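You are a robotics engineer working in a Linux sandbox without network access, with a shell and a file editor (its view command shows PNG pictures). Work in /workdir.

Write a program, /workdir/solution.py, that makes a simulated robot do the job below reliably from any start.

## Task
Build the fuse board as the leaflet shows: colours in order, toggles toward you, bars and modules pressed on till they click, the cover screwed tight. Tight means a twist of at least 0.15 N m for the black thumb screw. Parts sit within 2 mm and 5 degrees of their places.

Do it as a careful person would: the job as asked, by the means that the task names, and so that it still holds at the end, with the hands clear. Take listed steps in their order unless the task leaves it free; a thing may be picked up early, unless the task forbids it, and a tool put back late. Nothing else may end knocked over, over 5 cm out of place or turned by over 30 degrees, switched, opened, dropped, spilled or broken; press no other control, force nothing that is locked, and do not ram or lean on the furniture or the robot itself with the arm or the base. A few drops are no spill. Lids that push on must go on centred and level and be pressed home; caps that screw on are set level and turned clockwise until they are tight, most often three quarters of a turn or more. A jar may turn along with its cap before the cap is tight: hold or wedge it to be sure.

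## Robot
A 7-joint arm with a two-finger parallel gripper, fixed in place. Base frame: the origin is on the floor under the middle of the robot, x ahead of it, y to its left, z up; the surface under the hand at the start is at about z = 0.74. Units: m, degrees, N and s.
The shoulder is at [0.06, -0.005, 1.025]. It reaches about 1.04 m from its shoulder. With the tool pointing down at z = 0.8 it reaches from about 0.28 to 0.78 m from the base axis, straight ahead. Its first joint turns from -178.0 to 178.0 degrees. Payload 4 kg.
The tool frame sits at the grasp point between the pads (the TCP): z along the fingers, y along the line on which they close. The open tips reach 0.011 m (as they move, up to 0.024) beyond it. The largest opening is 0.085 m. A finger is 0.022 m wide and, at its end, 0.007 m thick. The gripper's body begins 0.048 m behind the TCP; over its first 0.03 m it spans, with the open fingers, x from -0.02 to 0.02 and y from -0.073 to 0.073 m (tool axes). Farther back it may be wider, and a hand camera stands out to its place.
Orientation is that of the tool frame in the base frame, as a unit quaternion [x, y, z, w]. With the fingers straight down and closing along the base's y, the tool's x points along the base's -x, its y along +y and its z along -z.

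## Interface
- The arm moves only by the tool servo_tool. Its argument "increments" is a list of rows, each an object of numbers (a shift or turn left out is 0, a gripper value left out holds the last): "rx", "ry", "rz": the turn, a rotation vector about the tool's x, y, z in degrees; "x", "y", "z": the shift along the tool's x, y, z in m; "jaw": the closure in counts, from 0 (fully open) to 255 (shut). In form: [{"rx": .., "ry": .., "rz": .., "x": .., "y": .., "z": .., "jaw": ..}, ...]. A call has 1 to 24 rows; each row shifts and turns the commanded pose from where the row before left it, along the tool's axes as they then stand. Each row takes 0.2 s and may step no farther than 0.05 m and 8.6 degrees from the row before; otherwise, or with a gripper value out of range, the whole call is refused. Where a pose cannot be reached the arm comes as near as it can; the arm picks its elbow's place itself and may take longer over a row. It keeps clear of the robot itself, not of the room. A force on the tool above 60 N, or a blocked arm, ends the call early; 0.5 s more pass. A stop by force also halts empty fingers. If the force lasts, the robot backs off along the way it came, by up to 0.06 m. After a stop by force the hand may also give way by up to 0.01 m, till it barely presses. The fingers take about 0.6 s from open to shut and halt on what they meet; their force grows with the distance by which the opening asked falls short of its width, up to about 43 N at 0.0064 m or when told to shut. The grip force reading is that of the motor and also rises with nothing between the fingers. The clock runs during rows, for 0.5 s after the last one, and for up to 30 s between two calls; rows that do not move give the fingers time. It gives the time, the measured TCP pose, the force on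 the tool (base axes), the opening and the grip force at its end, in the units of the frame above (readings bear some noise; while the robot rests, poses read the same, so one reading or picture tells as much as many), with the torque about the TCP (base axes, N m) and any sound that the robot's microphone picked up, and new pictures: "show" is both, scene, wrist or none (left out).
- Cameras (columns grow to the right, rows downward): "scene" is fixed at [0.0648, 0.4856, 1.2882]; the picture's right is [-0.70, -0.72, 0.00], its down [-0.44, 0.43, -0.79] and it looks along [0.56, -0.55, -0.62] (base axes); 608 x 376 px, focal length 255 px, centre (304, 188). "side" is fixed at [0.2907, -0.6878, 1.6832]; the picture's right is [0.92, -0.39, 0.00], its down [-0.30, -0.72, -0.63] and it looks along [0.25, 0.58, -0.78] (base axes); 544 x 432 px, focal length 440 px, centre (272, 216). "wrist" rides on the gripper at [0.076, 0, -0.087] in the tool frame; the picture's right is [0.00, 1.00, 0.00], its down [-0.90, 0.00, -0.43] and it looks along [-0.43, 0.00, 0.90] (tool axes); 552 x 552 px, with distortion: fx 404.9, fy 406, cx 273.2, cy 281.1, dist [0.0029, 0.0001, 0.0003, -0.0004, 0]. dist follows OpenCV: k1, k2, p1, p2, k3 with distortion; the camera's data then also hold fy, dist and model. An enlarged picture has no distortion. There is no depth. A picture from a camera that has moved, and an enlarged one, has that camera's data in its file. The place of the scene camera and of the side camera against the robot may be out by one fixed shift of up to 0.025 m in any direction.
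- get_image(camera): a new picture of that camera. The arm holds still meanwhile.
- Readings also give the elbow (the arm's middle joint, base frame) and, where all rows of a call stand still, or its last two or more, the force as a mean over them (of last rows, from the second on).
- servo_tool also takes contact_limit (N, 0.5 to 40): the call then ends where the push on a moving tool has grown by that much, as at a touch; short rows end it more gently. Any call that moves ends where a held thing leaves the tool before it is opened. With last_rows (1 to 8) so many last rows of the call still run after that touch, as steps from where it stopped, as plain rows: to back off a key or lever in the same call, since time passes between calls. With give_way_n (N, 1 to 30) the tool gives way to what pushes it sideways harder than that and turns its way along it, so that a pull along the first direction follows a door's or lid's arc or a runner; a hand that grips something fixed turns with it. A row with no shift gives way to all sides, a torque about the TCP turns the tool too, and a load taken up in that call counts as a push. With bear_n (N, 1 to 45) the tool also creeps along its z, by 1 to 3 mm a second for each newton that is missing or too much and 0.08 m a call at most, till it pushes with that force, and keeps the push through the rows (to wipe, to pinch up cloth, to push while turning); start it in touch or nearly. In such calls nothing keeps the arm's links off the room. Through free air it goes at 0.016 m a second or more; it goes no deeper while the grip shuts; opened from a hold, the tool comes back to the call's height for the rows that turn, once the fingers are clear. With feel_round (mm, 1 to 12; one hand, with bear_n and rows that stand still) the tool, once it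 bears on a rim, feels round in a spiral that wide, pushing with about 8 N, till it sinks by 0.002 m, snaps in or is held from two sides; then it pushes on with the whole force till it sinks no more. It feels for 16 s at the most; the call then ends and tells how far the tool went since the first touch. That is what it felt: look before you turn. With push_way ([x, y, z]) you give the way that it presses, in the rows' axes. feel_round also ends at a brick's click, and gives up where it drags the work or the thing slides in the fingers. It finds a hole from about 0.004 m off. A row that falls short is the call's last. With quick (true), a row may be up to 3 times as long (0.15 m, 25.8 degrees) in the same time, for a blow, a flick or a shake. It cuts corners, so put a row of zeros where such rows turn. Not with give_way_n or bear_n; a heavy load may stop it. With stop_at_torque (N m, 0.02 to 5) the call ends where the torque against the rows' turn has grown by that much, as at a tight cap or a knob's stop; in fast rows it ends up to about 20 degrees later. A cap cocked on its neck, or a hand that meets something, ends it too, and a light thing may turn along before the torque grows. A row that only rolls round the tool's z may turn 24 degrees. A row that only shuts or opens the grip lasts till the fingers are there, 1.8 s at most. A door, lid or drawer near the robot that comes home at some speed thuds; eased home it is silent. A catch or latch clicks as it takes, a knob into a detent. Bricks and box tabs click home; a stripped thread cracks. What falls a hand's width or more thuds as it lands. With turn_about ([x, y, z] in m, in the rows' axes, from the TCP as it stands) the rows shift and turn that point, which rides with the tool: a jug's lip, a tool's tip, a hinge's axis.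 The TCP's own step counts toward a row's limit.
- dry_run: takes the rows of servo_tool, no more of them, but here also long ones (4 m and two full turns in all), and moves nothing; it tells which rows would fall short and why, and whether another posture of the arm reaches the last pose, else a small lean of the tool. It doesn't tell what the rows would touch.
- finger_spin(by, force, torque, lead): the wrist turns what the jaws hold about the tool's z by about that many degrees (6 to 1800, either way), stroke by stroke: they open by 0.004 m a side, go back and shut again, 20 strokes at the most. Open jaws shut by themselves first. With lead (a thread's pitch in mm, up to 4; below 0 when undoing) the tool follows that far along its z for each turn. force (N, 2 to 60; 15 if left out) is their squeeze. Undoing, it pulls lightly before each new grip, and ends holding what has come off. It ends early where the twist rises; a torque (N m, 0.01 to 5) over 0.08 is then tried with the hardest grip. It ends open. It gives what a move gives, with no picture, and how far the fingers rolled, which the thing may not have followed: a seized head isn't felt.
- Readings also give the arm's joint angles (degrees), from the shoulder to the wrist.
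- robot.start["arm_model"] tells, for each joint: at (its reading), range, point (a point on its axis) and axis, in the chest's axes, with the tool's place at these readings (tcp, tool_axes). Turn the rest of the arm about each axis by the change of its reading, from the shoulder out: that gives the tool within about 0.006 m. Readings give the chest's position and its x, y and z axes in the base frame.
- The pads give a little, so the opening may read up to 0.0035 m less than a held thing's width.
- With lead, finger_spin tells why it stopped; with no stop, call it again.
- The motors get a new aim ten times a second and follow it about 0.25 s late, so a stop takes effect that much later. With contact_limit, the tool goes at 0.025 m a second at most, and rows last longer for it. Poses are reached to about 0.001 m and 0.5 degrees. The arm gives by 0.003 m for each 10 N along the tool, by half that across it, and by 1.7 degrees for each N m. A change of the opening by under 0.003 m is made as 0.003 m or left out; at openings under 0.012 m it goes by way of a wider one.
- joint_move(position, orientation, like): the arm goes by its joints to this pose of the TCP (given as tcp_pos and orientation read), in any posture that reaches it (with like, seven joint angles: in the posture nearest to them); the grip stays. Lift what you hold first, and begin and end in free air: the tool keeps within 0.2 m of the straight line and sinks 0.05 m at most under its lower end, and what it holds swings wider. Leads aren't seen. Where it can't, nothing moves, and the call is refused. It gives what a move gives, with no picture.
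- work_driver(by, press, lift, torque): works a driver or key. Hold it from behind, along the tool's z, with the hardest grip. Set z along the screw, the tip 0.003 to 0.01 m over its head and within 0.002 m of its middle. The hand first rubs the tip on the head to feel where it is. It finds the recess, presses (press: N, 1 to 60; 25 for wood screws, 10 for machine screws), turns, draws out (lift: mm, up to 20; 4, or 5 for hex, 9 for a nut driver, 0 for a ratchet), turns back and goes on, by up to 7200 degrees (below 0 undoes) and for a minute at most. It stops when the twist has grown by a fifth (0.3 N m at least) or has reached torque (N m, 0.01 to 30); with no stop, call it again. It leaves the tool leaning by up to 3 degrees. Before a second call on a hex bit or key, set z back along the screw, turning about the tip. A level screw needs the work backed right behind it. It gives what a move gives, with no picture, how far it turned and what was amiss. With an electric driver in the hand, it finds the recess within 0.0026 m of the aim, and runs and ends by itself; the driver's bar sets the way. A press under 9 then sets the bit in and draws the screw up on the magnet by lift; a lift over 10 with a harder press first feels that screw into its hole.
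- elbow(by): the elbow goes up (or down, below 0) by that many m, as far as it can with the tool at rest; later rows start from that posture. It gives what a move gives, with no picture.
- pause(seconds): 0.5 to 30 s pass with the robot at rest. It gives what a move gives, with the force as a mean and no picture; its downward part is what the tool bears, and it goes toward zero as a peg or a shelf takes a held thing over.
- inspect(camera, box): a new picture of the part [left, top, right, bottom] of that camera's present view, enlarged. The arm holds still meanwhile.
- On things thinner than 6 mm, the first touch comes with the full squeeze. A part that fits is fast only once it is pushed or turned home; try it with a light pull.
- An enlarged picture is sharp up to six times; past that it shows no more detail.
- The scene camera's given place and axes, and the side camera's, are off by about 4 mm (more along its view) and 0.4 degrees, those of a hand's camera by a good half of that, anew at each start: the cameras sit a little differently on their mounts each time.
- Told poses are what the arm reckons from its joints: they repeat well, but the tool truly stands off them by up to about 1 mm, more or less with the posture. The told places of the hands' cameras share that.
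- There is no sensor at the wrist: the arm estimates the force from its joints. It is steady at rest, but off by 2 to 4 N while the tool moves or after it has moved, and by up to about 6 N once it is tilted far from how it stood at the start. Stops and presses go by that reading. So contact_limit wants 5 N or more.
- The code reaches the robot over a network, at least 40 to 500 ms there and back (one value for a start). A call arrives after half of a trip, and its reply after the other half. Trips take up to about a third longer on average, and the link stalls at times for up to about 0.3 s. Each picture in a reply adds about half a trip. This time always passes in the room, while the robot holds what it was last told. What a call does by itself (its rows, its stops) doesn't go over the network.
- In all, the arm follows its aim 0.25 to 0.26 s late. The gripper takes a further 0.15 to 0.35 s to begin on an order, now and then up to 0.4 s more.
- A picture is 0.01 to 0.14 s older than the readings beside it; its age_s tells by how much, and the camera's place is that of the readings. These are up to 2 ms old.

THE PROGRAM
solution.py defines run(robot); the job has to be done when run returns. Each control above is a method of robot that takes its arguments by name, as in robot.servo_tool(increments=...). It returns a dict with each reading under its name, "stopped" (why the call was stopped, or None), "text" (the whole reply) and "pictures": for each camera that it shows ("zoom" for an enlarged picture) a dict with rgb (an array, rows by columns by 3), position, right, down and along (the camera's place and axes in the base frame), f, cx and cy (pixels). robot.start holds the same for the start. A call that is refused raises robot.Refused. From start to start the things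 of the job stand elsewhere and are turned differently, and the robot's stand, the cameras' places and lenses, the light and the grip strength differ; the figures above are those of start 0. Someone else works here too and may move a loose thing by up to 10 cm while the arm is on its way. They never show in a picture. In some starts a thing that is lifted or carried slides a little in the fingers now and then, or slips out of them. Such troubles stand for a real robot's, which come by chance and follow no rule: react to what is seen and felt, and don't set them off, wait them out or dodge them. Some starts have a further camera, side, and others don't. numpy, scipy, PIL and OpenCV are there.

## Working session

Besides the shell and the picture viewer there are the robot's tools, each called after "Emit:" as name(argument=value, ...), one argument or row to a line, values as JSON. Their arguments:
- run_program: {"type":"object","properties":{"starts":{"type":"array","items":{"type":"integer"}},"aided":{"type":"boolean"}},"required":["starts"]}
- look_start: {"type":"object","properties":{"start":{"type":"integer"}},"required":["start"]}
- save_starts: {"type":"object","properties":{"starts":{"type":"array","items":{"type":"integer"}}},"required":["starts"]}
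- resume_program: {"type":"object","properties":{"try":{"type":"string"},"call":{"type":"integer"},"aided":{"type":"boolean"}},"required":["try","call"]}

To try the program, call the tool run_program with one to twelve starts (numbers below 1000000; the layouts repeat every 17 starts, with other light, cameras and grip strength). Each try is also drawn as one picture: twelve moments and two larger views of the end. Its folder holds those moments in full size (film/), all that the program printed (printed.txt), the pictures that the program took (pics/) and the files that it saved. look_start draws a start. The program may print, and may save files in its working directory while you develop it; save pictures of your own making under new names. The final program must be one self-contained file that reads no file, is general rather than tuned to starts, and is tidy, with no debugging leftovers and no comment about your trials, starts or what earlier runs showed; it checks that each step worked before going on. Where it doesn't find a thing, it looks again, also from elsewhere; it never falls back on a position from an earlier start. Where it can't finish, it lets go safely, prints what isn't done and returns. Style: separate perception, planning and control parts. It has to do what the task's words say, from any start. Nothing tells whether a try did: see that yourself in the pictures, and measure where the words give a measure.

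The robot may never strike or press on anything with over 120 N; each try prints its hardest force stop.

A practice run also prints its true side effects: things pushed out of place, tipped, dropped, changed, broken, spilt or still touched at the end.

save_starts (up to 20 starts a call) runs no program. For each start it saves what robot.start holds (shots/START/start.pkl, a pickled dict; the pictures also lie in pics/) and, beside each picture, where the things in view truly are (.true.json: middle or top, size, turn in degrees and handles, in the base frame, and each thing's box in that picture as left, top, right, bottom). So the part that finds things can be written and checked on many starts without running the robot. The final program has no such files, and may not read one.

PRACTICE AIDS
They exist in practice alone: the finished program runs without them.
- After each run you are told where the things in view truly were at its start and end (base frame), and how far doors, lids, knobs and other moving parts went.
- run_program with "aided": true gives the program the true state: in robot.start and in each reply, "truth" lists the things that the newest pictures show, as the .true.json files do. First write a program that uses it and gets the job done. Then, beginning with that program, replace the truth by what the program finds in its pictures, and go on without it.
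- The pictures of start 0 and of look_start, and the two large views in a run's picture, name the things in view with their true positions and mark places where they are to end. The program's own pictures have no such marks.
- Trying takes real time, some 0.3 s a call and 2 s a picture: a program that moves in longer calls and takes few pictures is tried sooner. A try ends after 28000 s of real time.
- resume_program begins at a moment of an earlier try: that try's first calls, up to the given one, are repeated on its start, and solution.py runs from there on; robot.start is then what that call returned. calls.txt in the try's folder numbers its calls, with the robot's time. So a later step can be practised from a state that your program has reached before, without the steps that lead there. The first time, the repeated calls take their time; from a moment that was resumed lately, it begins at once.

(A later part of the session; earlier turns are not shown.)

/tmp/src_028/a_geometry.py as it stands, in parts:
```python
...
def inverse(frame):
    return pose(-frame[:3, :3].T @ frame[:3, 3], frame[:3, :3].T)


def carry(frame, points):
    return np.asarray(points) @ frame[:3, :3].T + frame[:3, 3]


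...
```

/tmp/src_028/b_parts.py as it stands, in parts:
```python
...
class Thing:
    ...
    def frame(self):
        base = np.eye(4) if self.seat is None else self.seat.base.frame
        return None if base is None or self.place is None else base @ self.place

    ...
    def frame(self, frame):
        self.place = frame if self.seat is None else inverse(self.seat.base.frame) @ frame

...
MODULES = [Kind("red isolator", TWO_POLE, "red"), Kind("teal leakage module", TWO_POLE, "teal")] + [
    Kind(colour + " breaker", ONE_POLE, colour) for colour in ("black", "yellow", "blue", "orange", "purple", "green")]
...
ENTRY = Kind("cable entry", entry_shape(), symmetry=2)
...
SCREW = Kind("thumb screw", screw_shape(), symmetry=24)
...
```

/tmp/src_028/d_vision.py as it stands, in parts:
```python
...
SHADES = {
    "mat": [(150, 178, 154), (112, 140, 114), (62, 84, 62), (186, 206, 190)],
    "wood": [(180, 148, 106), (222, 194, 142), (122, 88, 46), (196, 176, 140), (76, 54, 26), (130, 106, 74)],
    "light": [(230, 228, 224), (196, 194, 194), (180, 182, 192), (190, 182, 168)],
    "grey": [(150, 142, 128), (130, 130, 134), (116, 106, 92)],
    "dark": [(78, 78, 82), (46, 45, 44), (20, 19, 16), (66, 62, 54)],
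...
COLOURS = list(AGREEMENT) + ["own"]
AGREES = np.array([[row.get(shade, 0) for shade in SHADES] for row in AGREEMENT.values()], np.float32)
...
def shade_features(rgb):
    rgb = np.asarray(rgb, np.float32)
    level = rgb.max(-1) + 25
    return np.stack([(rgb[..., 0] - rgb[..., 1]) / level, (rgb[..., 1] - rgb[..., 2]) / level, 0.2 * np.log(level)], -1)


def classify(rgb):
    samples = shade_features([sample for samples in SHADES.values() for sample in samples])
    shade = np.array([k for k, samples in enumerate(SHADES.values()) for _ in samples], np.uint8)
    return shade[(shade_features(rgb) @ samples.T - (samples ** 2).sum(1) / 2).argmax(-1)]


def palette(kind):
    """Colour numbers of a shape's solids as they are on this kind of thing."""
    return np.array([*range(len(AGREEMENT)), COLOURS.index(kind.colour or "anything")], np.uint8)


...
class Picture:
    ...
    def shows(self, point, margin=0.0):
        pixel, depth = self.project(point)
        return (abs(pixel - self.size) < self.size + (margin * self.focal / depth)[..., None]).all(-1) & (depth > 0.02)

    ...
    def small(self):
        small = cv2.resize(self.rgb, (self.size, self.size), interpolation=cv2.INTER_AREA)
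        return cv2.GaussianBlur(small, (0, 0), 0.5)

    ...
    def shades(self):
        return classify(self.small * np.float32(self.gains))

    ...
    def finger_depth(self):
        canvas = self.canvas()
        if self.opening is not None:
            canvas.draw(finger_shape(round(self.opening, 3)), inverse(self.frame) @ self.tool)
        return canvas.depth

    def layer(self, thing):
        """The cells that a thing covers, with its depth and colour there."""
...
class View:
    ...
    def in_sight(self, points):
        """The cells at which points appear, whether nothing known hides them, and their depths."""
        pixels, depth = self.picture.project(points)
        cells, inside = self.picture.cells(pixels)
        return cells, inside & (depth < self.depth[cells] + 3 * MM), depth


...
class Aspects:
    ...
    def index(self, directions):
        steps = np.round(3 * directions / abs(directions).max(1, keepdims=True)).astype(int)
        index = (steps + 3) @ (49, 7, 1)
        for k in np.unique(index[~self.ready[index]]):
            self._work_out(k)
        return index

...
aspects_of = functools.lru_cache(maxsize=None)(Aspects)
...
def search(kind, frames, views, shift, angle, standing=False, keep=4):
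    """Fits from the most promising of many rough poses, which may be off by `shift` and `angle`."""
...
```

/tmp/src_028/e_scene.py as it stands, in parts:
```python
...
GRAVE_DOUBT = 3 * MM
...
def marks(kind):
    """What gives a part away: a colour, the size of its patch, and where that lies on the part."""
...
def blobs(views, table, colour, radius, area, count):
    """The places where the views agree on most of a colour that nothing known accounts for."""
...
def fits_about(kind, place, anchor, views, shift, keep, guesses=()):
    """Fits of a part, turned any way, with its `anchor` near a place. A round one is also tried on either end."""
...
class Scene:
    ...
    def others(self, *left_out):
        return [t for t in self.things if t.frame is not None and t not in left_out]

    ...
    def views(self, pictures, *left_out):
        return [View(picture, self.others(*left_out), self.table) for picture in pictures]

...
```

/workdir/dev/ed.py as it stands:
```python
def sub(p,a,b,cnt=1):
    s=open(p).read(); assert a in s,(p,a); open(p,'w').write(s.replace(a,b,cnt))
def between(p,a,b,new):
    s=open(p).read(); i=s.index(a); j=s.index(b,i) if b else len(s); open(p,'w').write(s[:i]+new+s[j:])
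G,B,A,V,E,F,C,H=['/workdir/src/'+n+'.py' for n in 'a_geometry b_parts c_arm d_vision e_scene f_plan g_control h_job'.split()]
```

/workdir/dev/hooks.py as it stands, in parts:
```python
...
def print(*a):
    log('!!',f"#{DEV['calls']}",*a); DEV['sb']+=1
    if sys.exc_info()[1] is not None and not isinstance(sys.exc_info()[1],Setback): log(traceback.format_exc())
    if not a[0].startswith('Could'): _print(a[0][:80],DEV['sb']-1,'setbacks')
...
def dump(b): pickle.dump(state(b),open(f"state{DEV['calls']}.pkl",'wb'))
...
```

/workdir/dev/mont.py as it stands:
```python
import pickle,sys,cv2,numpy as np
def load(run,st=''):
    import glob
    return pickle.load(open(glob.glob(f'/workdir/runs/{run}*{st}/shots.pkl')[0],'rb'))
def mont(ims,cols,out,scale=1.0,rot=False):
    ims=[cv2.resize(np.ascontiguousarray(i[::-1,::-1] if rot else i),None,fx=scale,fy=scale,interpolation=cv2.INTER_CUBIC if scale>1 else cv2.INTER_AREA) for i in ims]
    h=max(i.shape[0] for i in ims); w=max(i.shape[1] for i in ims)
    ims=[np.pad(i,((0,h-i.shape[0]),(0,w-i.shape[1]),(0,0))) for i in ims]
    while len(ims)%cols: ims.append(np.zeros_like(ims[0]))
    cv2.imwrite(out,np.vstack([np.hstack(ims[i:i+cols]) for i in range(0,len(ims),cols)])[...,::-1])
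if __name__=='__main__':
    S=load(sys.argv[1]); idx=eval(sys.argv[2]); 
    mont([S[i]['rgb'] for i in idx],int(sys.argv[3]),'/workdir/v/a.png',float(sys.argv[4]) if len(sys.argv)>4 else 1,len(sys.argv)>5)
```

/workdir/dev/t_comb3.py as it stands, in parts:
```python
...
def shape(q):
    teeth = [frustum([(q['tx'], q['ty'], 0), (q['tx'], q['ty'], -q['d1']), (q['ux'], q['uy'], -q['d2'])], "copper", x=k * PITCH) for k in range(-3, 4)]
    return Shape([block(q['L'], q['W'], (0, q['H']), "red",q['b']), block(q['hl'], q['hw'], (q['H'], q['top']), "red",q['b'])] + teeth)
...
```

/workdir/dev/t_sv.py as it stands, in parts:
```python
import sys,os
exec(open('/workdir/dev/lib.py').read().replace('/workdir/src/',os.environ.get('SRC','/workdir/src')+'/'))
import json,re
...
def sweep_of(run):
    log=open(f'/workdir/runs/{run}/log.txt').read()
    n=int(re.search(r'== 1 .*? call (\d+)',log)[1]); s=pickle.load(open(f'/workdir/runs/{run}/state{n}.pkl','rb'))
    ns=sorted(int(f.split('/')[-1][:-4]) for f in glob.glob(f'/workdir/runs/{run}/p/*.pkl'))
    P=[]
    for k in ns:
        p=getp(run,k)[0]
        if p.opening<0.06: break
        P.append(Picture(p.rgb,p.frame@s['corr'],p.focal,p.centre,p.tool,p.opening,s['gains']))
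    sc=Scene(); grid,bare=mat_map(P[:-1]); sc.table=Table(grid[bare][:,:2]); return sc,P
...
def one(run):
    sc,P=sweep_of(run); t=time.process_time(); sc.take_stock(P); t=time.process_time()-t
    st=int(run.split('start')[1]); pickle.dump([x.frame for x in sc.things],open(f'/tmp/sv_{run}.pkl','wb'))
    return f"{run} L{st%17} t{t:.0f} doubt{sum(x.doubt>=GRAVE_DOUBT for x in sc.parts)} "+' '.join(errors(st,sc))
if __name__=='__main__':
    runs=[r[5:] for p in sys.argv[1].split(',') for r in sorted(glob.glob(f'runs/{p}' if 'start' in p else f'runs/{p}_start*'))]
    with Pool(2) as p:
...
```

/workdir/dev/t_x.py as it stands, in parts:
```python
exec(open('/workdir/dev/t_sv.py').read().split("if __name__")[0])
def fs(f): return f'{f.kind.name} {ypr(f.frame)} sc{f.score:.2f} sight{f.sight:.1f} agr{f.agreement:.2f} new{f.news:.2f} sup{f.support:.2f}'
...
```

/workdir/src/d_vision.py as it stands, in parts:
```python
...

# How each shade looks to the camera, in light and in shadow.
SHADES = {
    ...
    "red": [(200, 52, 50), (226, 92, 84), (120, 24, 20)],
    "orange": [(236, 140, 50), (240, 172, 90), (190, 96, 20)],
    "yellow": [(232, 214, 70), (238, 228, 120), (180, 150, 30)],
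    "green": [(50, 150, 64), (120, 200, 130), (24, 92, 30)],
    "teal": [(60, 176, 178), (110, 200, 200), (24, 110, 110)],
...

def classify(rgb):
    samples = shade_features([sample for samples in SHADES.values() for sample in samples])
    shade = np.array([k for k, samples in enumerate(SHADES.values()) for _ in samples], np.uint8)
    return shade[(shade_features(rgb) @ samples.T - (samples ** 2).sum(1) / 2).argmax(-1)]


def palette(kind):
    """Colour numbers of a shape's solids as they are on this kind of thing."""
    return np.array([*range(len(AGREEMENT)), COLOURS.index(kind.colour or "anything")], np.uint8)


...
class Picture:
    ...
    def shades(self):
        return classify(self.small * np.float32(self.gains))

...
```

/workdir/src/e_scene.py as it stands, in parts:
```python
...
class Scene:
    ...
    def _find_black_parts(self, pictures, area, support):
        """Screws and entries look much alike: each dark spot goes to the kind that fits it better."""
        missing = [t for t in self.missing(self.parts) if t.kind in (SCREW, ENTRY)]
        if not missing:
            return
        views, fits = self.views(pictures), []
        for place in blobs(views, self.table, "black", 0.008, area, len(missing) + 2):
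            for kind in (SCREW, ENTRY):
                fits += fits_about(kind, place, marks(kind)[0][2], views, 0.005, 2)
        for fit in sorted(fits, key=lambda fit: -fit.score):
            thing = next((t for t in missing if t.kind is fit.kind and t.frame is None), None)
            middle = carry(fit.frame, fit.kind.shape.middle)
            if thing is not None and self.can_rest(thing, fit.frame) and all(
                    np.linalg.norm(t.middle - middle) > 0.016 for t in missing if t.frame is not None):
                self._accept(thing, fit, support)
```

```bash
cd /workdir && cat > /tmp/e1.py <<'EOF'
exec(open('/workdir/dev/ed.py').read())
sub(E,'''        for place in blobs(views, self.table, "black", 0.008, area, len(missing) + 2):
            for kind in (SCREW, ENTRY):
                fits += fits_about(kind, place, marks(kind)[0][2], views, 0.005, 2)
''','''        for place in blobs(views, self.table, "black", 0.008, area, len(missing) + 12):
            for kind in dict.fromkeys(thing.kind for thing in missing):
                fits += fits_about(kind, place, marks(kind)[0][2], views, 0.005, 2)
''')
sub(E,'"""Screws and entries look much alike: each dark spot goes to the kind that fits it better."""','"""Screws, entries and deep shadows look much alike: of many dark spots, the best fitted ones are taken."""')
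s=open('/workdir/dev/t_sv.py').read()
s=s.replace("""    return f"{run} L""","""    scr=' '.join(f"S{(x.middle*1000).round().astype(int).tolist()}{'?'*(x.doubt>=GRAVE_DOUBT)}" for x in sc.parts if x.kind is SCREW and x.frame is not None and (x.doubt>=GRAVE_DOUBT or x.frame[2,2]<0.95))
    return scr+f" {run} L""")
open('/workdir/dev/t_sv.py','w').write(s)
EOF
python /tmp/e1.py && time python dev/t_sv.py 028,024_start90,025_start89,025_start99,026_start107,027_start124,027_start116
```

```text
 028_start121 L2 t67 doubt4 NO orange breaker
 028_start123 L4 t52 doubt2 cable ent:5/84?
 028_start125 L6 t44 doubt2 
 028_start126 L7 t45 doubt0 
 028_start127 L8 t38 doubt1 
 028_start128 L9 t46 doubt0 
S[466, 244, 748] 028_start132 L13 t46 doubt0 
 028_start133 L14 t44 doubt0 
 028_start141 L5 t44 doubt1 
 028_start146 L10 t43 doubt4 cable ent:4/90?
 024_start90 L5 t41 doubt1 NO thumb screw
 025_start89 L4 t43 doubt0 
 025_start99 L14 t41 doubt1 cable ent:2/93?
 026_start107 L5 t41 doubt1 cable ent:2/31? NO thumb screw
 027_start124 L5 t41 doubt2 
 027_start116 L14 t40 doubt0 NO cable entry
real	6m15.283s
user	11m57.987s
sys	0m3.228s
```

```bash
cd /workdir && cat > dev/t_col.py <<'EOF'
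exec(open('/workdir/dev/t_sv.py').read().split("if __name__")[0])
own=COLOURS.index('own')
def colours(th,sc,P):
    out=[]
    for v in sc.views(P,th):
        a=aspects_of(th.kind.shape)
        if not v.picture.shows(th.middle): continue
        k=a.index(carry(inverse(th.frame),v.picture.eye[None])-th.shape.middle)[0]
        cells,shown,_=v.in_sight(carry(th.frame,a.faces[k,a.colours[k]==own]))
        out.append((v.picture.small.reshape(-1,3)[cells[shown]],v.shades[cells[shown]]))
    return np.concatenate([o[0] for o in out]),np.concatenate([o[1] for o in out])
names=list(SHADES)
def one(run):
    log=open(f'/workdir/runs/{run}/log.txt').read()
    n=int(re.search(r'== 1 .*? call (\d+)',log)[1]); s=pickle.load(open(f'/workdir/runs/{run}/state{n}.pkl','rb'))
    sc,P=sweep_of(run)
    for t,f in zip(sc.things,s['frames']): t.frame=f
    r=f"{run} g{s['gains'].round(2)}"; data={}
    for th in sc.parts:
        if th.kind in MODULES and th.frame is not None:
            rgb,sh=colours(th,sc,P); data[th.kind.colour]=rgb
            if th.kind.colour in('yellow','orange'):
                r+=f" | {th.kind.colour[0]} Y{(sh==names.index('yellow')).mean():.2f} O{(sh==names.index('orange')).mean():.2f} W{(sh==names.index('wood')).mean():.2f}"
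            else: r+=f" {th.kind.colour[:3]}{AGREES[COLOURS.index(th.kind.colour),sh].mean():.2f}"
    return r,(run,s['gains'],data)
if __name__=='__main__':
    runs=[r[5:] for p in sys.argv[1].split(',') for r in sorted(glob.glob(f'runs/{p}' if 'start' in p else f'runs/{p}_start*'))]
    D=[]
    with Pool(2) as p:
        for r,d in p.imap(one,runs): print(r,flush=True); D.append(d)
    pickle.dump(D,open('/tmp/cols.pkl','wb'))
EOF
time python dev/t_col.py 024,025,026,027,028 | sort -k2
```

```text
028_start121 g[0.81 0.83 0.88] red0.42 tea0.74 bla0.52 | y Y0.35 O0.00 W0.45 blu0.65 | o Y0.28 O0.03 W0.53 pur0.71 gre0.41
025_start88 g[0.84 0.89 0.91] red0.75 tea0.87 bla0.69 | y Y0.78 O0.00 W0.13 blu0.89 | o Y0.09 O0.44 W0.39 pur0.81 gre0.74
025_start108 g[0.84 0.9  0.88] red0.70 tea0.92 bla0.67 | y Y0.82 O0.00 W0.13 blu0.82 | o Y0.05 O0.37 W0.53 pur0.74 gre0.75
025_start103 g[0.88 0.93 0.93] red0.58 tea0.74 bla0.68 | y Y0.74 O0.00 W0.17 blu0.79 | o Y0.00 O0.38 W0.54 pur0.61 gre0.69
028_start133 g[0.89 0.9  0.9 ] red0.76 tea0.83 bla0.72 | y Y0.76 O0.00 W0.19 blu0.86 | o Y0.00 O0.38 W0.54 pur0.80 gre0.77
026_start106 g[0.89 0.91 0.97] red0.81 tea0.81 bla0.68 | y Y0.79 O0.00 W0.15 blu0.85 | o Y0.02 O0.52 W0.39 pur0.82 gre0.71
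028_start128 g[0.9  0.92 0.91] red0.80 tea0.82 bla0.62 | y Y0.62 O0.00 W0.34 blu0.70 | o Y0.06 O0.35 W0.53 pur0.68 gre0.57
027_start130 g[0.9  0.97 0.99] red0.56 tea0.88 bla0.75 | y Y0.81 O0.00 W0.18 blu0.87 | o Y0.00 O0.54 W0.44 pur0.82 gre0.70
028_start125 g[0.91 0.94 0.94] red0.80 tea0.89 bla0.64 | y Y0.77 O0.00 W0.20 blu0.83 | o Y0.00 O0.45 W0.51 pur0.71 gre0.64
028_start146 g[0.92 0.93 0.9 ] red0.67 tea0.87 bla0.65 | y Y0.76 O0.00 W0.22 blu0.82 | o Y0.00 O0.53 W0.44 pur0.74 gre0.70
026_start104 g[0.92 0.93 0.93] red0.83 tea0.84 bla0.76 | y Y0.79 O0.00 W0.19 blu0.84 | o Y0.00 O0.58 W0.39 pur0.82 gre0.67
026_start111 g[0.92 0.98 0.98] red0.85 tea0.84 bla0.68 | y Y0.74 O0.00 W0.22 blu0.81 | o Y0.00 O0.41 W0.52 pur0.82 gre0.63
027_start129 g[0.94 0.95 0.94] red0.64 tea0.87 | y Y0.78 O0.00 W0.20 blu0.82 | o Y0.00 O0.54 W0.40 pur0.59 gre0.54
024_start92 g[0.95 0.92 0.85] red0.58 tea0.74 bla0.57 | y Y0.70 O0.00 W0.30 blu0.64 | o Y0.00 O0.48 W0.52 pur0.66 gre0.53
024_start97 g[0.95 0.96 0.94] red0.79 tea0.89 bla0.66 | y Y0.77 O0.00 W0.21 blu0.83 | o Y0.00 O0.59 W0.38 pur0.82 gre0.76
027_start131 g[0.96 1.04 1.08] red0.83 tea0.90 bla0.73 | y Y0.83 O0.00 W0.16 blu0.90 | o Y0.00 O0.61 W0.34 pur0.89 gre0.79
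027_start118 g[0.97 0.97 0.95] red0.81 tea0.85 bla0.60 | y Y0.73 O0.00 W0.27 blu0.82 | o Y0.00 O0.54 W0.43 pur0.74 gre0.66
025_start101 g[0.97 1.01 1.01] red0.85 tea0.89 bla0.67 | y Y0.78 O0.00 W0.21 blu0.80 | o Y0.00 O0.58 W0.39 pur0.78 gre0.70
026_start113 g[0.97 1.01 1.05] red1.00 tea0.91 bla0.61 | y Y0.73 O0.00 W0.23 blu0.83 | o Y0.00 O0.57 W0.41 pur0.75 gre0.63
024_start94 g[0.99 0.99 0.94] red0.75 tea0.85 bla0.72 | y Y0.81 O0.00 W0.19 blu0.84 | o Y0.00 O0.63 W0.35 pur0.84 gre0.71
025_start100 g[0.99 1.   1.11] red0.74 tea0.78 bla0.68 | y Y0.73 O0.00 W0.19 blu0.90 | o Y0.01 O0.49 W0.38 pur0.88 gre0.72
026_start109 g[0.99 1.03 1.07] red0.79 tea0.91 bla0.67 | y Y0.82 O0.00 W0.16 blu0.82 | o Y0.00 O0.60 W0.34 pur0.81 gre0.69
027_start119 g[0.99 1.04 1.05] red0.84 tea0.91 bla0.72 | y Y0.81 O0.00 W0.18 blu0.82 | o Y0.00 O0.59 W0.38 pur0.77 gre0.72
024_start98 g[0.99 1.05 1.1 ] red0.76 tea0.60 bla0.61 | y Y0.71 O0.00 W0.26 blu0.84 | o Y0.00 O0.44 W0.46 pur0.76 gre0.59
024_start90 g[1.01 0.99 0.93] red0.83 tea0.78 bla0.70 | y Y0.75 O0.00 W0.24 blu0.80 | o Y0.00 O0.66 W0.33 pur0.76 gre0.67
026_start114 g[1.01 1.06 1.16] red0.85 tea0.90 bla0.67 | y Y0.80 O0.00 W0.16 blu0.87 | o Y0.00 O0.59 W0.37 pur0.82 gre0.76
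024_start86 g[1.02 1.06 1.07] red0.82 tea0.86 bla0.68 | y Y0.81 O0.00 W0.19 blu0.84 | o Y0.00 O0.56 W0.40 pur0.78 gre0.73
028_start123 g[1.03 1.02 0.99] red0.81 tea0.78 bla0.65 | y Y0.76 O0.00 W0.22 blu0.76 | o Y0.00 O0.54 W0.45 pur0.78 gre0.72
025_start87 g[1.07 1.02 1.  ] red0.72 tea0.78 bla0.60 | y Y0.68 O0.01 W0.28 blu0.78 | o Y0.00 O0.58 W0.38 pur0.81 gre0.58
024_start91 g[1.07 1.03 1.01] red0.90 tea0.92 bla0.67 | y Y0.74 O0.00 W0.26 blu0.84 | o Y0.00 O0.69 W0.28 pur0.80 gre0.69
027_start124 g[1.07 1.04 1.02] red0.86 tea0.79 bla0.46 blu0.55 | o Y0.00 O0.45 W0.26 pur0.51
027_start117 g[1.07 1.05 1.03] red0.91 tea0.85 bla0.75 | y Y0.82 O0.00 W0.17 blu0.84 | o Y0.00 O0.79 W0.20 pur0.86 gre0.85
028_start126 g[1.07 1.11 1.13] red0.96 tea0.91 bla0.63 | y Y0.79 O0.00 W0.18 blu0.88 | o Y0.00 O0.64 W0.33 pur0.84 gre0.65
027_start120 g[1.08 1.1  1.19] red0.87 tea0.88 bla0.64 | y Y0.75 O0.00 W0.22 blu0.91 | o Y0.00 O0.53 W0.41 pur0.81 gre0.70
025_start102 g[1.08 1.13 1.2 ] red0.87 tea0.86 bla0.74 | y Y0.74 O0.01 W0.24 blu0.91 | o Y0.00 O0.72 W0.26 pur0.87 gre0.73
026_start112 g[1.11 1.02 0.98] red0.73 tea0.89 bla0.79 | y Y0.82 O0.00 W0.17 blu0.88 | o Y0.00 O0.73 W0.24 pur0.87 gre0.81
028_start127 g[1.12 1.13 1.17] red0.82 tea0.85 bla0.62 | y Y0.62 O0.00 W0.35 blu0.85 | o Y0.00 O0.46 W0.47 pur0.82 gre0.54
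026_start115 g[1.13 1.01 0.93] red0.82 tea0.79 bla0.75 | y Y0.80 O0.00 W0.18 blu0.79 | o Y0.00 O0.47 W0.51 pur0.78 gre0.73
024_start95 g[1.13 1.08 1.06] red0.67 tea0.81 bla0.64 | y Y0.79 O0.00 W0.19 blu0.83 | o Y0.00 O0.65 W0.31 pur0.86 gre0.69
024_start93 g[1.14 1.09 1.07] red0.83 tea0.81 bla0.65 | y Y0.69 O0.00 W0.30 blu0.83 | o Y0.00 O0.60 W0.40 pur0.79 gre0.62
024_start96 g[1.14 1.1  1.07] red0.67 tea0.87 bla0.68 | y Y0.72 O0.01 W0.26 blu0.82 | o Y0.00 O0.66 W0.32 pur0.79 gre0.74
027_start116 g[1.14 1.1  1.12] red0.69 tea0.61 bla0.49 | y Y0.52 O0.00 W0.20 blu0.61 | o Y0.00 O0.45 W0.30 pur0.63 gre0.58
028_start141 g[1.16 1.1  1.07] red0.84 tea0.75 bla0.55 | y Y0.76 O0.00 W0.24 blu0.77 | o Y0.00 O0.63 W0.36 pur0.76 gre0.68
026_start107 g[1.17 1.1  1.08] red0.63 tea0.83 bla0.65 | y Y0.54 O0.00 W0.23 blu0.60 | o Y0.00 O0.48 W0.25 pur0.53 gre0.49
025_start110 g[1.17 1.16 1.15] red0.87 tea0.78 bla0.67 | y Y0.71 O0.00 W0.28 blu0.82 | o Y0.00 O0.71 W0.29 pur0.86 gre0.74
027_start122 g[1.19 1.15 1.18] red0.84 tea0.86 bla0.55 | y Y0.72 O0.02 W0.25 blu0.83 | o Y0.00 O0.66 W0.32 pur0.86 gre0.69
025_start89 g[1.2  1.18 1.16] red0.93 tea0.84 bla0.67 | y Y0.76 O0.03 W0.21 blu0.86 | o Y0.00 O0.75 W0.24 pur0.91 gre0.77
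026_start105 g[1.23 1.11 1.04] red0.79 tea0.83 bla0.69 | y Y0.74 O0.00 W0.25 blu0.79 | o Y0.00 O0.54 W0.43 pur0.78 gre0.71
025_start99 g[1.23 1.22 1.29] red0.88 tea0.83 bla0.65 | y Y0.77 O0.00 W0.20 blu0.86 | o Y0.00 O0.70 W0.27 pur0.87 gre0.79
028_start132 g[1.36 1.29 1.22] red0.90 tea0.76 bla0.63 | y Y0.70 O0.00 W0.30 blu0.78 | o Y0.00 O0.66 W0.33 pur0.88 gre0.63
real	0m19.491s
user	0m36.215s
sys	0m1.301s
```

```bash
cd /workdir && cat > dev/t_x.py <<'EOF'
exec(open('/workdir/dev/lib.py').read())
D=pickle.load(open('/tmp/cols.pkl','rb')); D.sort(key=lambda d:d[1][0])
names=list(SHADES)
for run,g,data in D[:4]+D[20:22]+D[-2:]:
    print(run,g.round(2))
    for c in('yellow','orange','green','red'):
        if c not in data: continue
        x=data[c].astype(float); sat=x.max(1)-x.min(1); x=x[np.argsort(-sat)]
        print('   ',c,[np.median(q,0).astype(int).tolist() for q in np.array_split(x,5)])
def cl(rgb,g,top):
    samples=shade_features(np.minimum([s for ss in SHADES.values() for s in ss],top*g))
    shade=np.array([k for k,ss in enumerate(SHADES.values()) for _ in ss],np.uint8)
    return shade[(shade_features(rgb*g)@samples.T-(samples**2).sum(1)/2).argmax(-1)]
for top in (999,255,245,235):
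    print('top',top)
    for run,g,data in D[:6]+D[20:21]:
        print('  ',run,' '.join(f"{c[:3]}{AGREES[COLOURS.index(c),cl(data[c],g,top)].mean():.2f}" for c in data), 'o as y %.2f  y as o %.2f r as o %.2f o as r %.2f'%tuple(AGREES[COLOURS.index(a),cl(data[b],g,top)].mean() for a,b in (('yellow','orange'),('orange','yellow'),('orange','red'),('red','orange'))))
EOF
python dev/t_x.py
```

```text
028_start121 [0.81 0.83 0.88]
    yellow [[248, 236, 118], [254, 254, 156], [254, 254, 174], [254, 253, 187], [254, 254, 211]]
    orange [[252, 216, 103], [251, 226, 134], [253, 237, 152], [252, 241, 173], [252, 247, 203]]
    green [[146, 248, 146], [166, 236, 165], [203, 251, 196], [214, 248, 205], [232, 252, 225]]
    red [[231, 104, 81], [224, 123, 101], [207, 146, 123], [235, 180, 168], [252, 231, 221]]
025_start108 [0.84 0.9  0.88]
    yellow [[254, 222, 79], [241, 217, 106], [251, 237, 139], [252, 244, 155], [248, 236, 179]]
    orange [[248, 156, 72], [245, 183, 99], [249, 200, 120], [238, 188, 124], [242, 208, 175]]
    green [[101, 204, 110], [129, 208, 136], [152, 211, 149], [169, 215, 167], [198, 229, 193]]
    red [[243, 82, 68], [252, 107, 94], [227, 117, 103], [250, 152, 141], [237, 172, 163]]
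025_start88 [0.84 0.89 0.91]
    yellow [[254, 243, 64], [253, 242, 94], [252, 251, 121], [251, 248, 148], [253, 252, 193]]
    orange [[252, 158, 51], [251, 171, 84], [241, 173, 107], [248, 210, 135], [249, 237, 188]]
    green [[94, 204, 101], [124, 211, 125], [145, 213, 139], [172, 223, 164], [183, 213, 173]]
    red [[246, 64, 52], [252, 92, 78], [233, 99, 88], [252, 146, 131], [243, 188, 178]]
025_start103 [0.88 0.93 0.93]
    yellow [[236, 205, 61], [243, 226, 106], [246, 233, 134], [242, 231, 152], [252, 247, 197]]
    orange [[246, 177, 76], [241, 183, 98], [242, 196, 129], [243, 209, 157], [243, 222, 186]]
    green [[80, 178, 88], [128, 205, 132], [132, 188, 127], [176, 207, 162], [189, 213, 179]]
    red [[242, 77, 61], [252, 140, 123], [244, 146, 130], [250, 174, 160], [243, 188, 175]]
024_start98 [0.99 1.05 1.1 ]
    yellow [[226, 196, 61], [236, 213, 100], [234, 209, 112], [234, 213, 135], [222, 203, 149]]
    orange [[226, 149, 62], [233, 164, 88], [231, 172, 111], [228, 177, 125], [230, 196, 169]]
    green [[78, 166, 78], [113, 183, 112], [144, 190, 135], [167, 201, 152], [178, 202, 164]]
    red [[201, 51, 39], [234, 103, 88], [225, 111, 97], [229, 136, 121], [235, 175, 163]]
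025_start100 [0.99 1.   1.11]
    yellow [[254, 254, 98], [254, 254, 117], [253, 253, 129], [251, 250, 145], [252, 251, 180]]
    orange [[252, 187, 75], [253, 200, 101], [250, 204, 112], [245, 205, 130], [245, 220, 177]]
    green [[90, 197, 93], [140, 227, 135], [154, 228, 150], [164, 225, 157], [156, 177, 138]]
    red [[245, 50, 37], [249, 83, 67], [244, 102, 84], [246, 164, 145], [244, 194, 180]]
026_start105 [1.23 1.11 1.04]
    yellow [[186, 192, 55], [187, 193, 88], [188, 193, 111], [181, 188, 122], [186, 200, 164]]
    orange [[186, 130, 49], [185, 142, 77], [184, 147, 103], [182, 160, 122], [188, 181, 160]]
    green [[74, 167, 100], [83, 164, 109], [111, 175, 135], [107, 165, 128], [119, 158, 139]]
    red [[171, 47, 44], [178, 71, 67], [174, 96, 93], [170, 109, 111], [185, 156, 161]]
028_start132 [1.36 1.29 1.22]
    yellow [[182, 167, 53], [194, 183, 88], [193, 183, 105], [193, 185, 118], [183, 178, 133]]
    orange [[189, 130, 65], [187, 133, 75], [189, 148, 104], [189, 149, 110], [177, 152, 126]]
    green [[58, 154, 84], [88, 155, 106], [115, 169, 131], [122, 166, 127], [144, 171, 150]]
    red [[156, 37, 33], [165, 63, 61], [170, 83, 82], [176, 96, 96], [180, 123, 125]]
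top 999
   028_start121 red0.42 tea0.74 bla0.52 yel0.44 blu0.65 ora0.18 pur0.71 gre0.41 o as y 0.39  y as o 0.14 r as o 0.19 o as r 0.01
   025_start108 red0.70 tea0.92 bla0.67 yel0.85 blu0.82 ora0.53 pur0.74 gre0.75 o as y 0.16  y as o 0.04 r as o 0.27 o as r 0.11
   025_start88 red0.75 tea0.87 bla0.69 yel0.80 blu0.89 ora0.56 pur0.81 gre0.74 o as y 0.16  y as o 0.04 r as o 0.27 o as r 0.13
   025_start103 red0.58 tea0.74 bla0.68 yel0.77 blu0.79 ora0.54 pur0.61 gre0.69 o as y 0.11  y as o 0.05 r as o 0.27 o as r 0.11
   026_start106 red0.81 tea0.81 bla0.68 yel0.82 blu0.85 ora0.63 pur0.82 gre0.71 o as y 0.10  y as o 0.04 r as o 0.27 o as r 0.16
   028_start133 red0.76 tea0.83 bla0.72 yel0.80 blu0.86 ora0.54 pur0.80 gre0.77 o as y 0.11  y as o 0.06 r as o 0.26 o as r 0.11
   024_start98 red0.76 tea0.60 bla0.61 yel0.76 blu0.84 ora0.57 pur0.76 gre0.59 o as y 0.09  y as o 0.08 r as o 0.25 o as r 0.13
top 255
   028_start121 red0.42 tea0.73 bla0.52 yel0.39 blu0.63 ora0.38 pur0.71 gre0.41 o as y 0.17  y as o 0.20 r as o 0.19 o as r 0.06
   025_start108 red0.71 tea0.92 bla0.67 yel0.79 blu0.82 ora0.64 pur0.74 gre0.75 o as y 0.09  y as o 0.08 r as o 0.27 o as r 0.15
   025_start88 red0.78 tea0.87 bla0.69 yel0.72 blu0.89 ora0.62 pur0.81 gre0.73 o as y 0.08  y as o 0.11 r as o 0.27 o as r 0.15
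   025_start103 red0.58 tea0.74 bla0.68 yel0.72 blu0.79 ora0.57 pur0.61 gre0.69 o as y 0.10  y as o 0.08 r as o 0.27 o as r 0.12
   026_start106 red0.81 tea0.81 bla0.68 yel0.78 blu0.85 ora0.64 pur0.82 gre0.71 o as y 0.09  y as o 0.09 r as o 0.27 o as r 0.15
   028_start133 red0.76 tea0.83 bla0.72 yel0.80 blu0.86 ora0.58 pur0.80 gre0.77 o as y 0.10  y as o 0.06 r as o 0.26 o as r 0.13
   024_start98 red0.76 tea0.60 bla0.61 yel0.76 blu0.84 ora0.57 pur0.76 gre0.59 o as y 0.09  y as o 0.08 r as o 0.25 o as r 0.13
top 245
   028_start121 red0.46 tea0.74 bla0.52 yel0.37 blu0.66 ora0.39 pur0.71 gre0.41 o as y 0.16  y as o 0.22 r as o 0.19 o as r 0.06
   025_start108 red0.74 tea0.92 bla0.67 yel0.74 blu0.84 ora0.65 pur0.74 gre0.75 o as y 0.09  y as o 0.13 r as o 0.27 o as r 0.16
   025_start88 red0.82 tea0.87 bla0.69 yel0.71 blu0.89 ora0.63 pur0.81 gre0.74 o as y 0.08  y as o 0.12 r as o 0.27 o as r 0.15
   025_start103 red0.60 tea0.74 bla0.68 yel0.68 blu0.79 ora0.59 pur0.61 gre0.69 o as y 0.10  y as o 0.11 r as o 0.27 o as r 0.13
   026_start106 red0.81 tea0.81 bla0.68 yel0.74 blu0.85 ora0.64 pur0.82 gre0.71 o as y 0.08  y as o 0.11 r as o 0.27 o as r 0.15
   028_start133 red0.77 tea0.83 bla0.72 yel0.80 blu0.87 ora0.61 pur0.80 gre0.77 o as y 0.09  y as o 0.06 r as o 0.26 o as r 0.14
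   024_start98 red0.76 tea0.60 bla0.61 yel0.76 blu0.84 ora0.57 pur0.76 gre0.59 o as y 0.09  y as o 0.08 r as o 0.25 o as r 0.13
top 235
   028_start121 red0.46 tea0.76 bla0.53 yel0.39 blu0.70 ora0.39 pur0.72 gre0.45 o as y 0.19  y as o 0.22 r as o 0.19 o as r 0.07
   025_start108 red0.75 tea0.92 bla0.67 yel0.70 blu0.84 ora0.60 pur0.76 gre0.75 o as y 0.10  y as o 0.17 r as o 0.27 o as r 0.13
   025_start88 red0.83 tea0.87 bla0.69 yel0.71 blu0.91 ora0.63 pur0.82 gre0.74 o as y 0.08  y as o 0.13 r as o 0.27 o as r 0.15
   025_start103 red0.64 tea0.74 bla0.68 yel0.64 blu0.81 ora0.59 pur0.61 gre0.69 o as y 0.10  y as o 0.16 r as o 0.27 o as r 0.14
   026_start106 red0.81 tea0.81 bla0.68 yel0.74 blu0.85 ora0.62 pur0.82 gre0.71 o as y 0.09  y as o 0.12 r as o 0.27 o as r 0.15
   028_start133 red0.80 tea0.83 bla0.72 yel0.80 blu0.90 ora0.62 pur0.80 gre0.77 o as y 0.09  y as o 0.06 r as o 0.26 o as r 0.15
   024_start98 red0.76 tea0.60 bla0.61 yel0.75 blu0.84 ora0.57 pur0.76 gre0.59 o as y 0.09  y as o 0.08 r as o 0.25 o as r 0.13
```

```bash
cd /workdir && cat > dev/t_x.py <<'EOF'
exec(open('/workdir/dev/t_sv.py').read().split("if __name__")[0])
D=pickle.load(open('/tmp/cols.pkl','rb')); D.sort(key=lambda d:d[1][0])
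names=list(SHADES)
sel=D[:6]+D[20:22]+D[-1:]
for run,g,data in sel:
    log=open(f'/workdir/runs/{run}/log.txt').read()
    n=int(re.search(r'== 1 .*? call (\d+)',log)[1]); s=pickle.load(open(f'/workdir/runs/{run}/state{n}.pkl','rb'))
    sc,P=sweep_of(run)
    for t,f in zip(sc.things,s['frames']): t.frame=f
    acc={'wood':[],'white':[],'mat':[]}
    for p in P:
        depth=np.full(p.size**2,np.inf); col=np.full(p.size**2,-1)
        for t in sc.others():
            c,d,k=p.layer(t); m=d<depth[c]; depth[c[m]]=d[m]; col[c[m]]=k[m] if t is not sc.leaflet else -1
        col[p.finger_depth.ravel()<np.inf]=-1
        for k in ('wood','white'): acc[k].append(p.small.reshape(-1,3)[col==COLOURS.index(k)][::7])
        acc['mat'].append(p.small[p.shades==0][::17])
    for k in acc: data[k]=np.concatenate(acc[k])
pickle.dump(sel,open('/tmp/cols2.pkl','wb'))
EOF
python dev/t_x.py; cat > dev/t_y.py <<'EOF'
exec(open('/workdir/dev/lib.py').read())
sel=pickle.load(open('/tmp/cols2.pkl','rb'))
def cl(rgb,g,top,extra):
    S={k:v+extra.get(k,[]) for k,v in SHADES.items()}
    samples=shade_features(np.minimum([s for ss in S.values() for s in ss],top*g))
    shade=np.array([k for k,ss in enumerate(S.values()) for _ in ss],np.uint8)
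    return shade[(shade_features(rgb*g)@samples.T-(samples**2).sum(1)/2).argmax(-1)]
for top,extra in ((999,{}),(255,{}),(255,dict(yellow=[(290,280,140)])),(255,dict(yellow=[(290,280,140)],orange=[(290,196,108)])),(255,dict(yellow=[(290,280,146)],orange=[(290,196,112)],green=[(146,220,154)]))):
    print('top',top,extra)
    for run,g,data in sel:
        print('  ',run[9:],' '.join(f"{c[:3]}{AGREES[COLOURS.index(c),cl(data[c],g,top,extra)].mean():.2f}" for c in data if c not in('teal','black','blue','purple')), '| oy %.2f  yo %.2f ro %.2f or %.2f wy %.2f wo %.2f'%tuple(AGREES[COLOURS.index(a),cl(data[b],g,top,extra)].mean() for a,b in (('yellow','orange'),('orange','yellow'),('orange','red'),('red','orange'),('yellow','wood'),('orange','wood'))))
EOF
python dev/t_y.py
```

```text
top 999 {}
   121 red0.42 yel0.44 ora0.18 gre0.41 woo0.94 whi0.94 mat1.00 | oy 0.39  yo 0.14 ro 0.19 or 0.01 wy 0.18 wo 0.28
   108 red0.70 yel0.85 ora0.53 gre0.75 woo0.98 whi0.74 mat1.00 | oy 0.16  yo 0.04 ro 0.27 or 0.11 wy 0.20 wo 0.29
   88 red0.75 yel0.80 ora0.56 gre0.74 woo0.97 whi0.96 mat1.00 | oy 0.16  yo 0.04 ro 0.27 or 0.13 wy 0.19 wo 0.29
   103 red0.58 yel0.77 ora0.54 gre0.69 woo0.97 whi0.88 mat1.00 | oy 0.11  yo 0.05 ro 0.27 or 0.11 wy 0.19 wo 0.29
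   106 red0.81 yel0.82 ora0.63 gre0.71 woo0.97 whi0.97 mat1.00 | oy 0.10  yo 0.04 ro 0.27 or 0.16 wy 0.19 wo 0.29
   133 red0.76 yel0.80 ora0.54 gre0.77 woo0.98 whi0.95 mat1.00 | oy 0.11  yo 0.06 ro 0.26 or 0.11 wy 0.19 wo 0.29
   98 red0.76 yel0.76 ora0.57 gre0.59 woo0.97 whi0.95 mat1.00 | oy 0.09  yo 0.08 ro 0.25 or 0.13 wy 0.19 wo 0.29
   100 red0.74 yel0.77 ora0.60 gre0.72 woo0.96 whi0.94 mat1.00 | oy 0.09  yo 0.06 ro 0.23 or 0.15 wy 0.19 wo 0.29
   132 red0.90 yel0.76 ora0.76 gre0.63 woo0.97 whi0.96 mat1.00 | oy 0.07  yo 0.09 ro 0.29 or 0.20 wy 0.19 wo 0.29
top 255 {}
   121 red0.42 yel0.39 ora0.38 gre0.41 woo0.94 whi0.94 mat1.00 | oy 0.17  yo 0.20 ro 0.19 or 0.06 wy 0.18 wo 0.28
   108 red0.71 yel0.79 ora0.64 gre0.75 woo0.98 whi0.95 mat0.90 | oy 0.09  yo 0.08 ro 0.27 or 0.15 wy 0.19 wo 0.29
   88 red0.78 yel0.72 ora0.62 gre0.73 woo0.97 whi0.96 mat1.00 | oy 0.08  yo 0.11 ro 0.27 or 0.15 wy 0.19 wo 0.29
   103 red0.58 yel0.72 ora0.57 gre0.69 woo0.97 whi0.89 mat1.00 | oy 0.10  yo 0.08 ro 0.27 or 0.12 wy 0.19 wo 0.29
   106 red0.81 yel0.78 ora0.64 gre0.71 woo0.97 whi0.97 mat1.00 | oy 0.09  yo 0.09 ro 0.27 or 0.15 wy 0.19 wo 0.29
   133 red0.76 yel0.80 ora0.58 gre0.77 woo0.98 whi0.95 mat0.99 | oy 0.10  yo 0.06 ro 0.26 or 0.13 wy 0.19 wo 0.29
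   98 red0.76 yel0.76 ora0.57 gre0.59 woo0.97 whi0.95 mat1.00 | oy 0.09  yo 0.08 ro 0.25 or 0.13 wy 0.19 wo 0.29
   100 red0.74 yel0.77 ora0.60 gre0.72 woo0.96 whi0.94 mat1.00 | oy 0.09  yo 0.06 ro 0.23 or 0.15 wy 0.19 wo 0.29
   132 red0.90 yel0.76 ora0.76 gre0.63 woo0.97 whi0.96 mat1.00 | oy 0.07  yo 0.09 ro 0.29 or 0.20 wy 0.19 wo 0.29
top 255 {'yellow': [(290, 280, 140)]}
   121 red0.42 yel0.52 ora0.35 gre0.41 woo0.94 whi0.94 mat1.00 | oy 0.23  yo 0.15 ro 0.19 or 0.06 wy 0.19 wo 0.28
   108 red0.71 yel0.84 ora0.64 gre0.75 woo0.98 whi0.95 mat0.90 | oy 0.09  yo 0.06 ro 0.27 or 0.15 wy 0.19 wo 0.29
   88 red0.78 yel0.78 ora0.62 gre0.73 woo0.97 whi0.96 mat1.00 | oy 0.08  yo 0.09 ro 0.27 or 0.15 wy 0.19 wo 0.29
   103 red0.58 yel0.79 ora0.57 gre0.69 woo0.97 whi0.89 mat1.00 | oy 0.10  yo 0.06 ro 0.27 or 0.12 wy 0.19 wo 0.29
   106 red0.81 yel0.80 ora0.64 gre0.71 woo0.97 whi0.97 mat1.00 | oy 0.09  yo 0.08 ro 0.27 or 0.15 wy 0.19 wo 0.29
   133 red0.76 yel0.88 ora0.58 gre0.77 woo0.98 whi0.95 mat0.99 | oy 0.10  yo 0.03 ro 0.26 or 0.13 wy 0.19 wo 0.29
   98 red0.76 yel0.76 ora0.57 gre0.59 woo0.97 whi0.95 mat1.00 | oy 0.09  yo 0.08 ro 0.25 or 0.13 wy 0.19 wo 0.29
   100 red0.74 yel0.77 ora0.60 gre0.72 woo0.96 whi0.94 mat1.00 | oy 0.09  yo 0.06 ro 0.23 or 0.15 wy 0.19 wo 0.29
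   132 red0.90 yel0.76 ora0.76 gre0.63 woo0.97 whi0.96 mat1.00 | oy 0.07  yo 0.09 ro 0.29 or 0.20 wy 0.19 wo 0.29
top 255 {'yellow': [(290, 280, 140)], 'orange': [(290, 196, 108)]}
   121 red0.42 yel0.50 ora0.38 gre0.41 woo0.94 whi0.94 mat1.00 | oy 0.21  yo 0.16 ro 0.19 or 0.07 wy 0.19 wo 0.28
   108 red0.71 yel0.72 ora0.64 gre0.75 woo0.98 whi0.95 mat0.90 | oy 0.09  yo 0.19 ro 0.27 or 0.15 wy 0.19 wo 0.29
   88 red0.78 yel0.77 ora0.64 gre0.73 woo0.97 whi0.96 mat1.00 | oy 0.08  yo 0.11 ro 0.27 or 0.16 wy 0.19 wo 0.29
   103 red0.58 yel0.73 ora0.60 gre0.69 woo0.96 whi0.89 mat1.00 | oy 0.09  yo 0.13 ro 0.27 or 0.14 wy 0.19 wo 0.29
   106 red0.81 yel0.77 ora0.65 gre0.71 woo0.97 whi0.97 mat1.00 | oy 0.08  yo 0.11 ro 0.27 or 0.16 wy 0.19 wo 0.29
   133 red0.76 yel0.88 ora0.61 gre0.77 woo0.98 whi0.95 mat0.99 | oy 0.09  yo 0.03 ro 0.26 or 0.14 wy 0.19 wo 0.29
   98 red0.76 yel0.76 ora0.58 gre0.59 woo0.97 whi0.95 mat1.00 | oy 0.09  yo 0.08 ro 0.25 or 0.13 wy 0.19 wo 0.29
   100 red0.74 yel0.74 ora0.68 gre0.72 woo0.96 whi0.94 mat1.00 | oy 0.06  yo 0.08 ro 0.23 or 0.18 wy 0.19 wo 0.29
   132 red0.90 yel0.76 ora0.79 gre0.63 woo0.97 whi0.96 mat1.00 | oy 0.06  yo 0.09 ro 0.29 or 0.21 wy 0.19 wo 0.29
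top 255 {'yellow': [(290, 280, 146)], 'orange': [(290, 196, 112)], 'green': [(146, 220, 154)]}
   121 red0.42 yel0.58 ora0.42 gre0.48 woo0.94 whi0.94 mat1.00 | oy 0.19  yo 0.14 ro 0.19 or 0.08 wy 0.19 wo 0.28
   108 red0.71 yel0.77 ora0.65 gre0.82 woo0.98 whi0.95 mat0.90 | oy 0.08  yo 0.16 ro 0.27 or 0.16 wy 0.19 wo 0.29
   88 red0.78 yel0.79 ora0.63 gre0.79 woo0.97 whi0.96 mat1.00 | oy 0.12  yo 0.10 ro 0.27 or 0.16 wy 0.20 wo 0.29
   103 red0.58 yel0.75 ora0.60 gre0.74 woo0.96 whi0.89 mat1.00 | oy 0.09  yo 0.11 ro 0.27 or 0.14 wy 0.19 wo 0.29
   106 red0.81 yel0.79 ora0.65 gre0.81 woo0.97 whi0.97 mat1.00 | oy 0.08  yo 0.10 ro 0.27 or 0.16 wy 0.19 wo 0.29
   133 red0.76 yel0.90 ora0.64 gre0.79 woo0.98 whi0.95 mat0.99 | oy 0.08  yo 0.02 ro 0.26 or 0.16 wy 0.19 wo 0.29
   98 red0.76 yel0.76 ora0.61 gre0.66 woo0.97 whi0.95 mat1.00 | oy 0.08  yo 0.08 ro 0.25 or 0.14 wy 0.19 wo 0.29
   100 red0.74 yel0.76 ora0.69 gre0.76 woo0.96 whi0.94 mat1.00 | oy 0.06  yo 0.07 ro 0.23 or 0.18 wy 0.19 wo 0.29
   132 red0.90 yel0.76 ora0.81 gre0.73 woo0.97 whi0.96 mat1.00 | oy 0.05  yo 0.09 ro 0.29 or 0.22 wy 0.19 wo 0.29
```

```bash
cd /workdir && cat > /tmp/e1.py <<'EOF'
exec(open('/workdir/dev/ed.py').read())
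sub(V,'# How each shade looks to the camera, in light and in shadow.','# How each shade looks to the camera in light, in shadow, and in glare that goes beyond its range.')
sub(V,'[(236, 140, 50), (240, 172, 90), (190, 96, 20)]','[(236, 140, 50), (240, 172, 90), (190, 96, 20), (290, 196, 112)]')
sub(V,'[(232, 214, 70), (238, 228, 120), (180, 150, 30)]','[(232, 214, 70), (238, 228, 120), (180, 150, 30), (290, 280, 146)]')
sub(V,'[(50, 150, 64), (120, 200, 130), (24, 92, 30)]','[(50, 150, 64), (120, 200, 130), (24, 92, 30), (146, 220, 154)]')
between(V,'def classify(rgb):','def palette(','''def classify(rgb, gains):
    """The shade of each pixel, allowing for the way in which bright ones burn out at this exposure."""
    samples = shade_features(np.minimum([sample for samples in SHADES.values() for sample in samples], 255 * gains))
    shade = np.array([k for k, samples in enumerate(SHADES.values()) for _ in samples], np.uint8)
    return shade[(shade_features(rgb * gains) @ samples.T - (samples ** 2).sum(1) / 2).argmax(-1)]


''')
sub(V,'classify(self.small * np.float32(self.gains))','classify(self.small, np.float32(self.gains))')
EOF
python /tmp/e1.py && grep -n 'classify' src/*.py && (python dev/t_sv.py 028,024,025,026,027 > /tmp/sv_all.txt 2>&1; cat /tmp/sv_all.txt)
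```

```text
src/d_vision.py:54:def classify(rgb, gains):
src/d_vision.py:134:        return classify(self.small, np.float32(self.gains))
Still running in the background as job /tmp/bash_jobs.1000/6c4e53d7ee0d (pid 12828).
```

```bash
cat /tmp/sv_all.txt
```

```text
 028_start121 L2 t49 doubt4 
 028_start123 L4 t49 doubt2 cable ent:5/84?
 028_start125 L6 t43 doubt2 
 028_start126 L7 t43 doubt1 
 028_start127 L8 t38 doubt1 
 028_start128 L9 t44 doubt0 
S[466, 244, 748] 028_start132 L13 t43 doubt0 
 028_start133 L14 t45 doubt0 
 028_start141 L5 t42 doubt1 
 028_start146 L10 t44 doubt4 cable ent:4/90?
S[551, 108, 761] 024_start86 L1 t37 doubt1 
 024_start90 L5 t39 doubt1 NO thumb screw
 024_start91 L6 t38 doubt1 
 024_start92 L7 t39 doubt3 
 024_start93 L8 t34 doubt2 
 024_start94 L9 t42 doubt0 
 024_start95 L10 t40 doubt1 
 024_start96 L11 t42 doubt1 
 024_start97 L12 t32 doubt1 
S[466, 245, 748] 024_start98 L13 t43 doubt1 
 025_start100 L15 t44 doubt0 
 025_start101 L16 t42 doubt1 
 025_start102 L0 t39 doubt0 
S[553, 109, 761] 025_start103 L1 t38 doubt1 
 025_start108 L6 t38 doubt0 
 025_start110 L8 t35 doubt1 
S[440, 142, 758] 025_start87 L2 t42 doubt2 
 025_start88 L3 t41 doubt0 
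 025_start89 L4 t43 doubt0 
 025_start99 L14 t38 doubt1 cable ent:2/93?
 026_start104 L2 t37 doubt0 
 026_start105 L3 t39 doubt1 
 026_start106 L4 t42 doubt1 cable ent:3/16
 026_start107 L5 t42 doubt1 cable ent:1/51 NO thumb screw
 026_start109 L7 t42 doubt1 
 026_start111 L9 t43 doubt1 blank:5/2? cable ent:7/10
 026_start112 L10 t39 doubt1 cable ent:5/103
S[552, 354, 766] 026_start113 L11 t43 doubt0 
 026_start114 L12 t32 doubt1 
S[468, 244, 747] 026_start115 L13 t40 doubt0 
 027_start116 L14 t41 doubt0 NO cable entry
 027_start117 L15 t45 doubt1 
 027_start118 L16 t44 doubt0 
 027_start119 L0 t41 doubt1 
S[552, 108, 761] 027_start120 L1 t43 doubt0 
 027_start122 L3 t38 doubt1 
 027_start124 L5 t41 doubt1 
 027_start129 L10 t38 doubt2 
 027_start130 L11 t42 doubt0 
 027_start131 L12 t34 doubt1 
```

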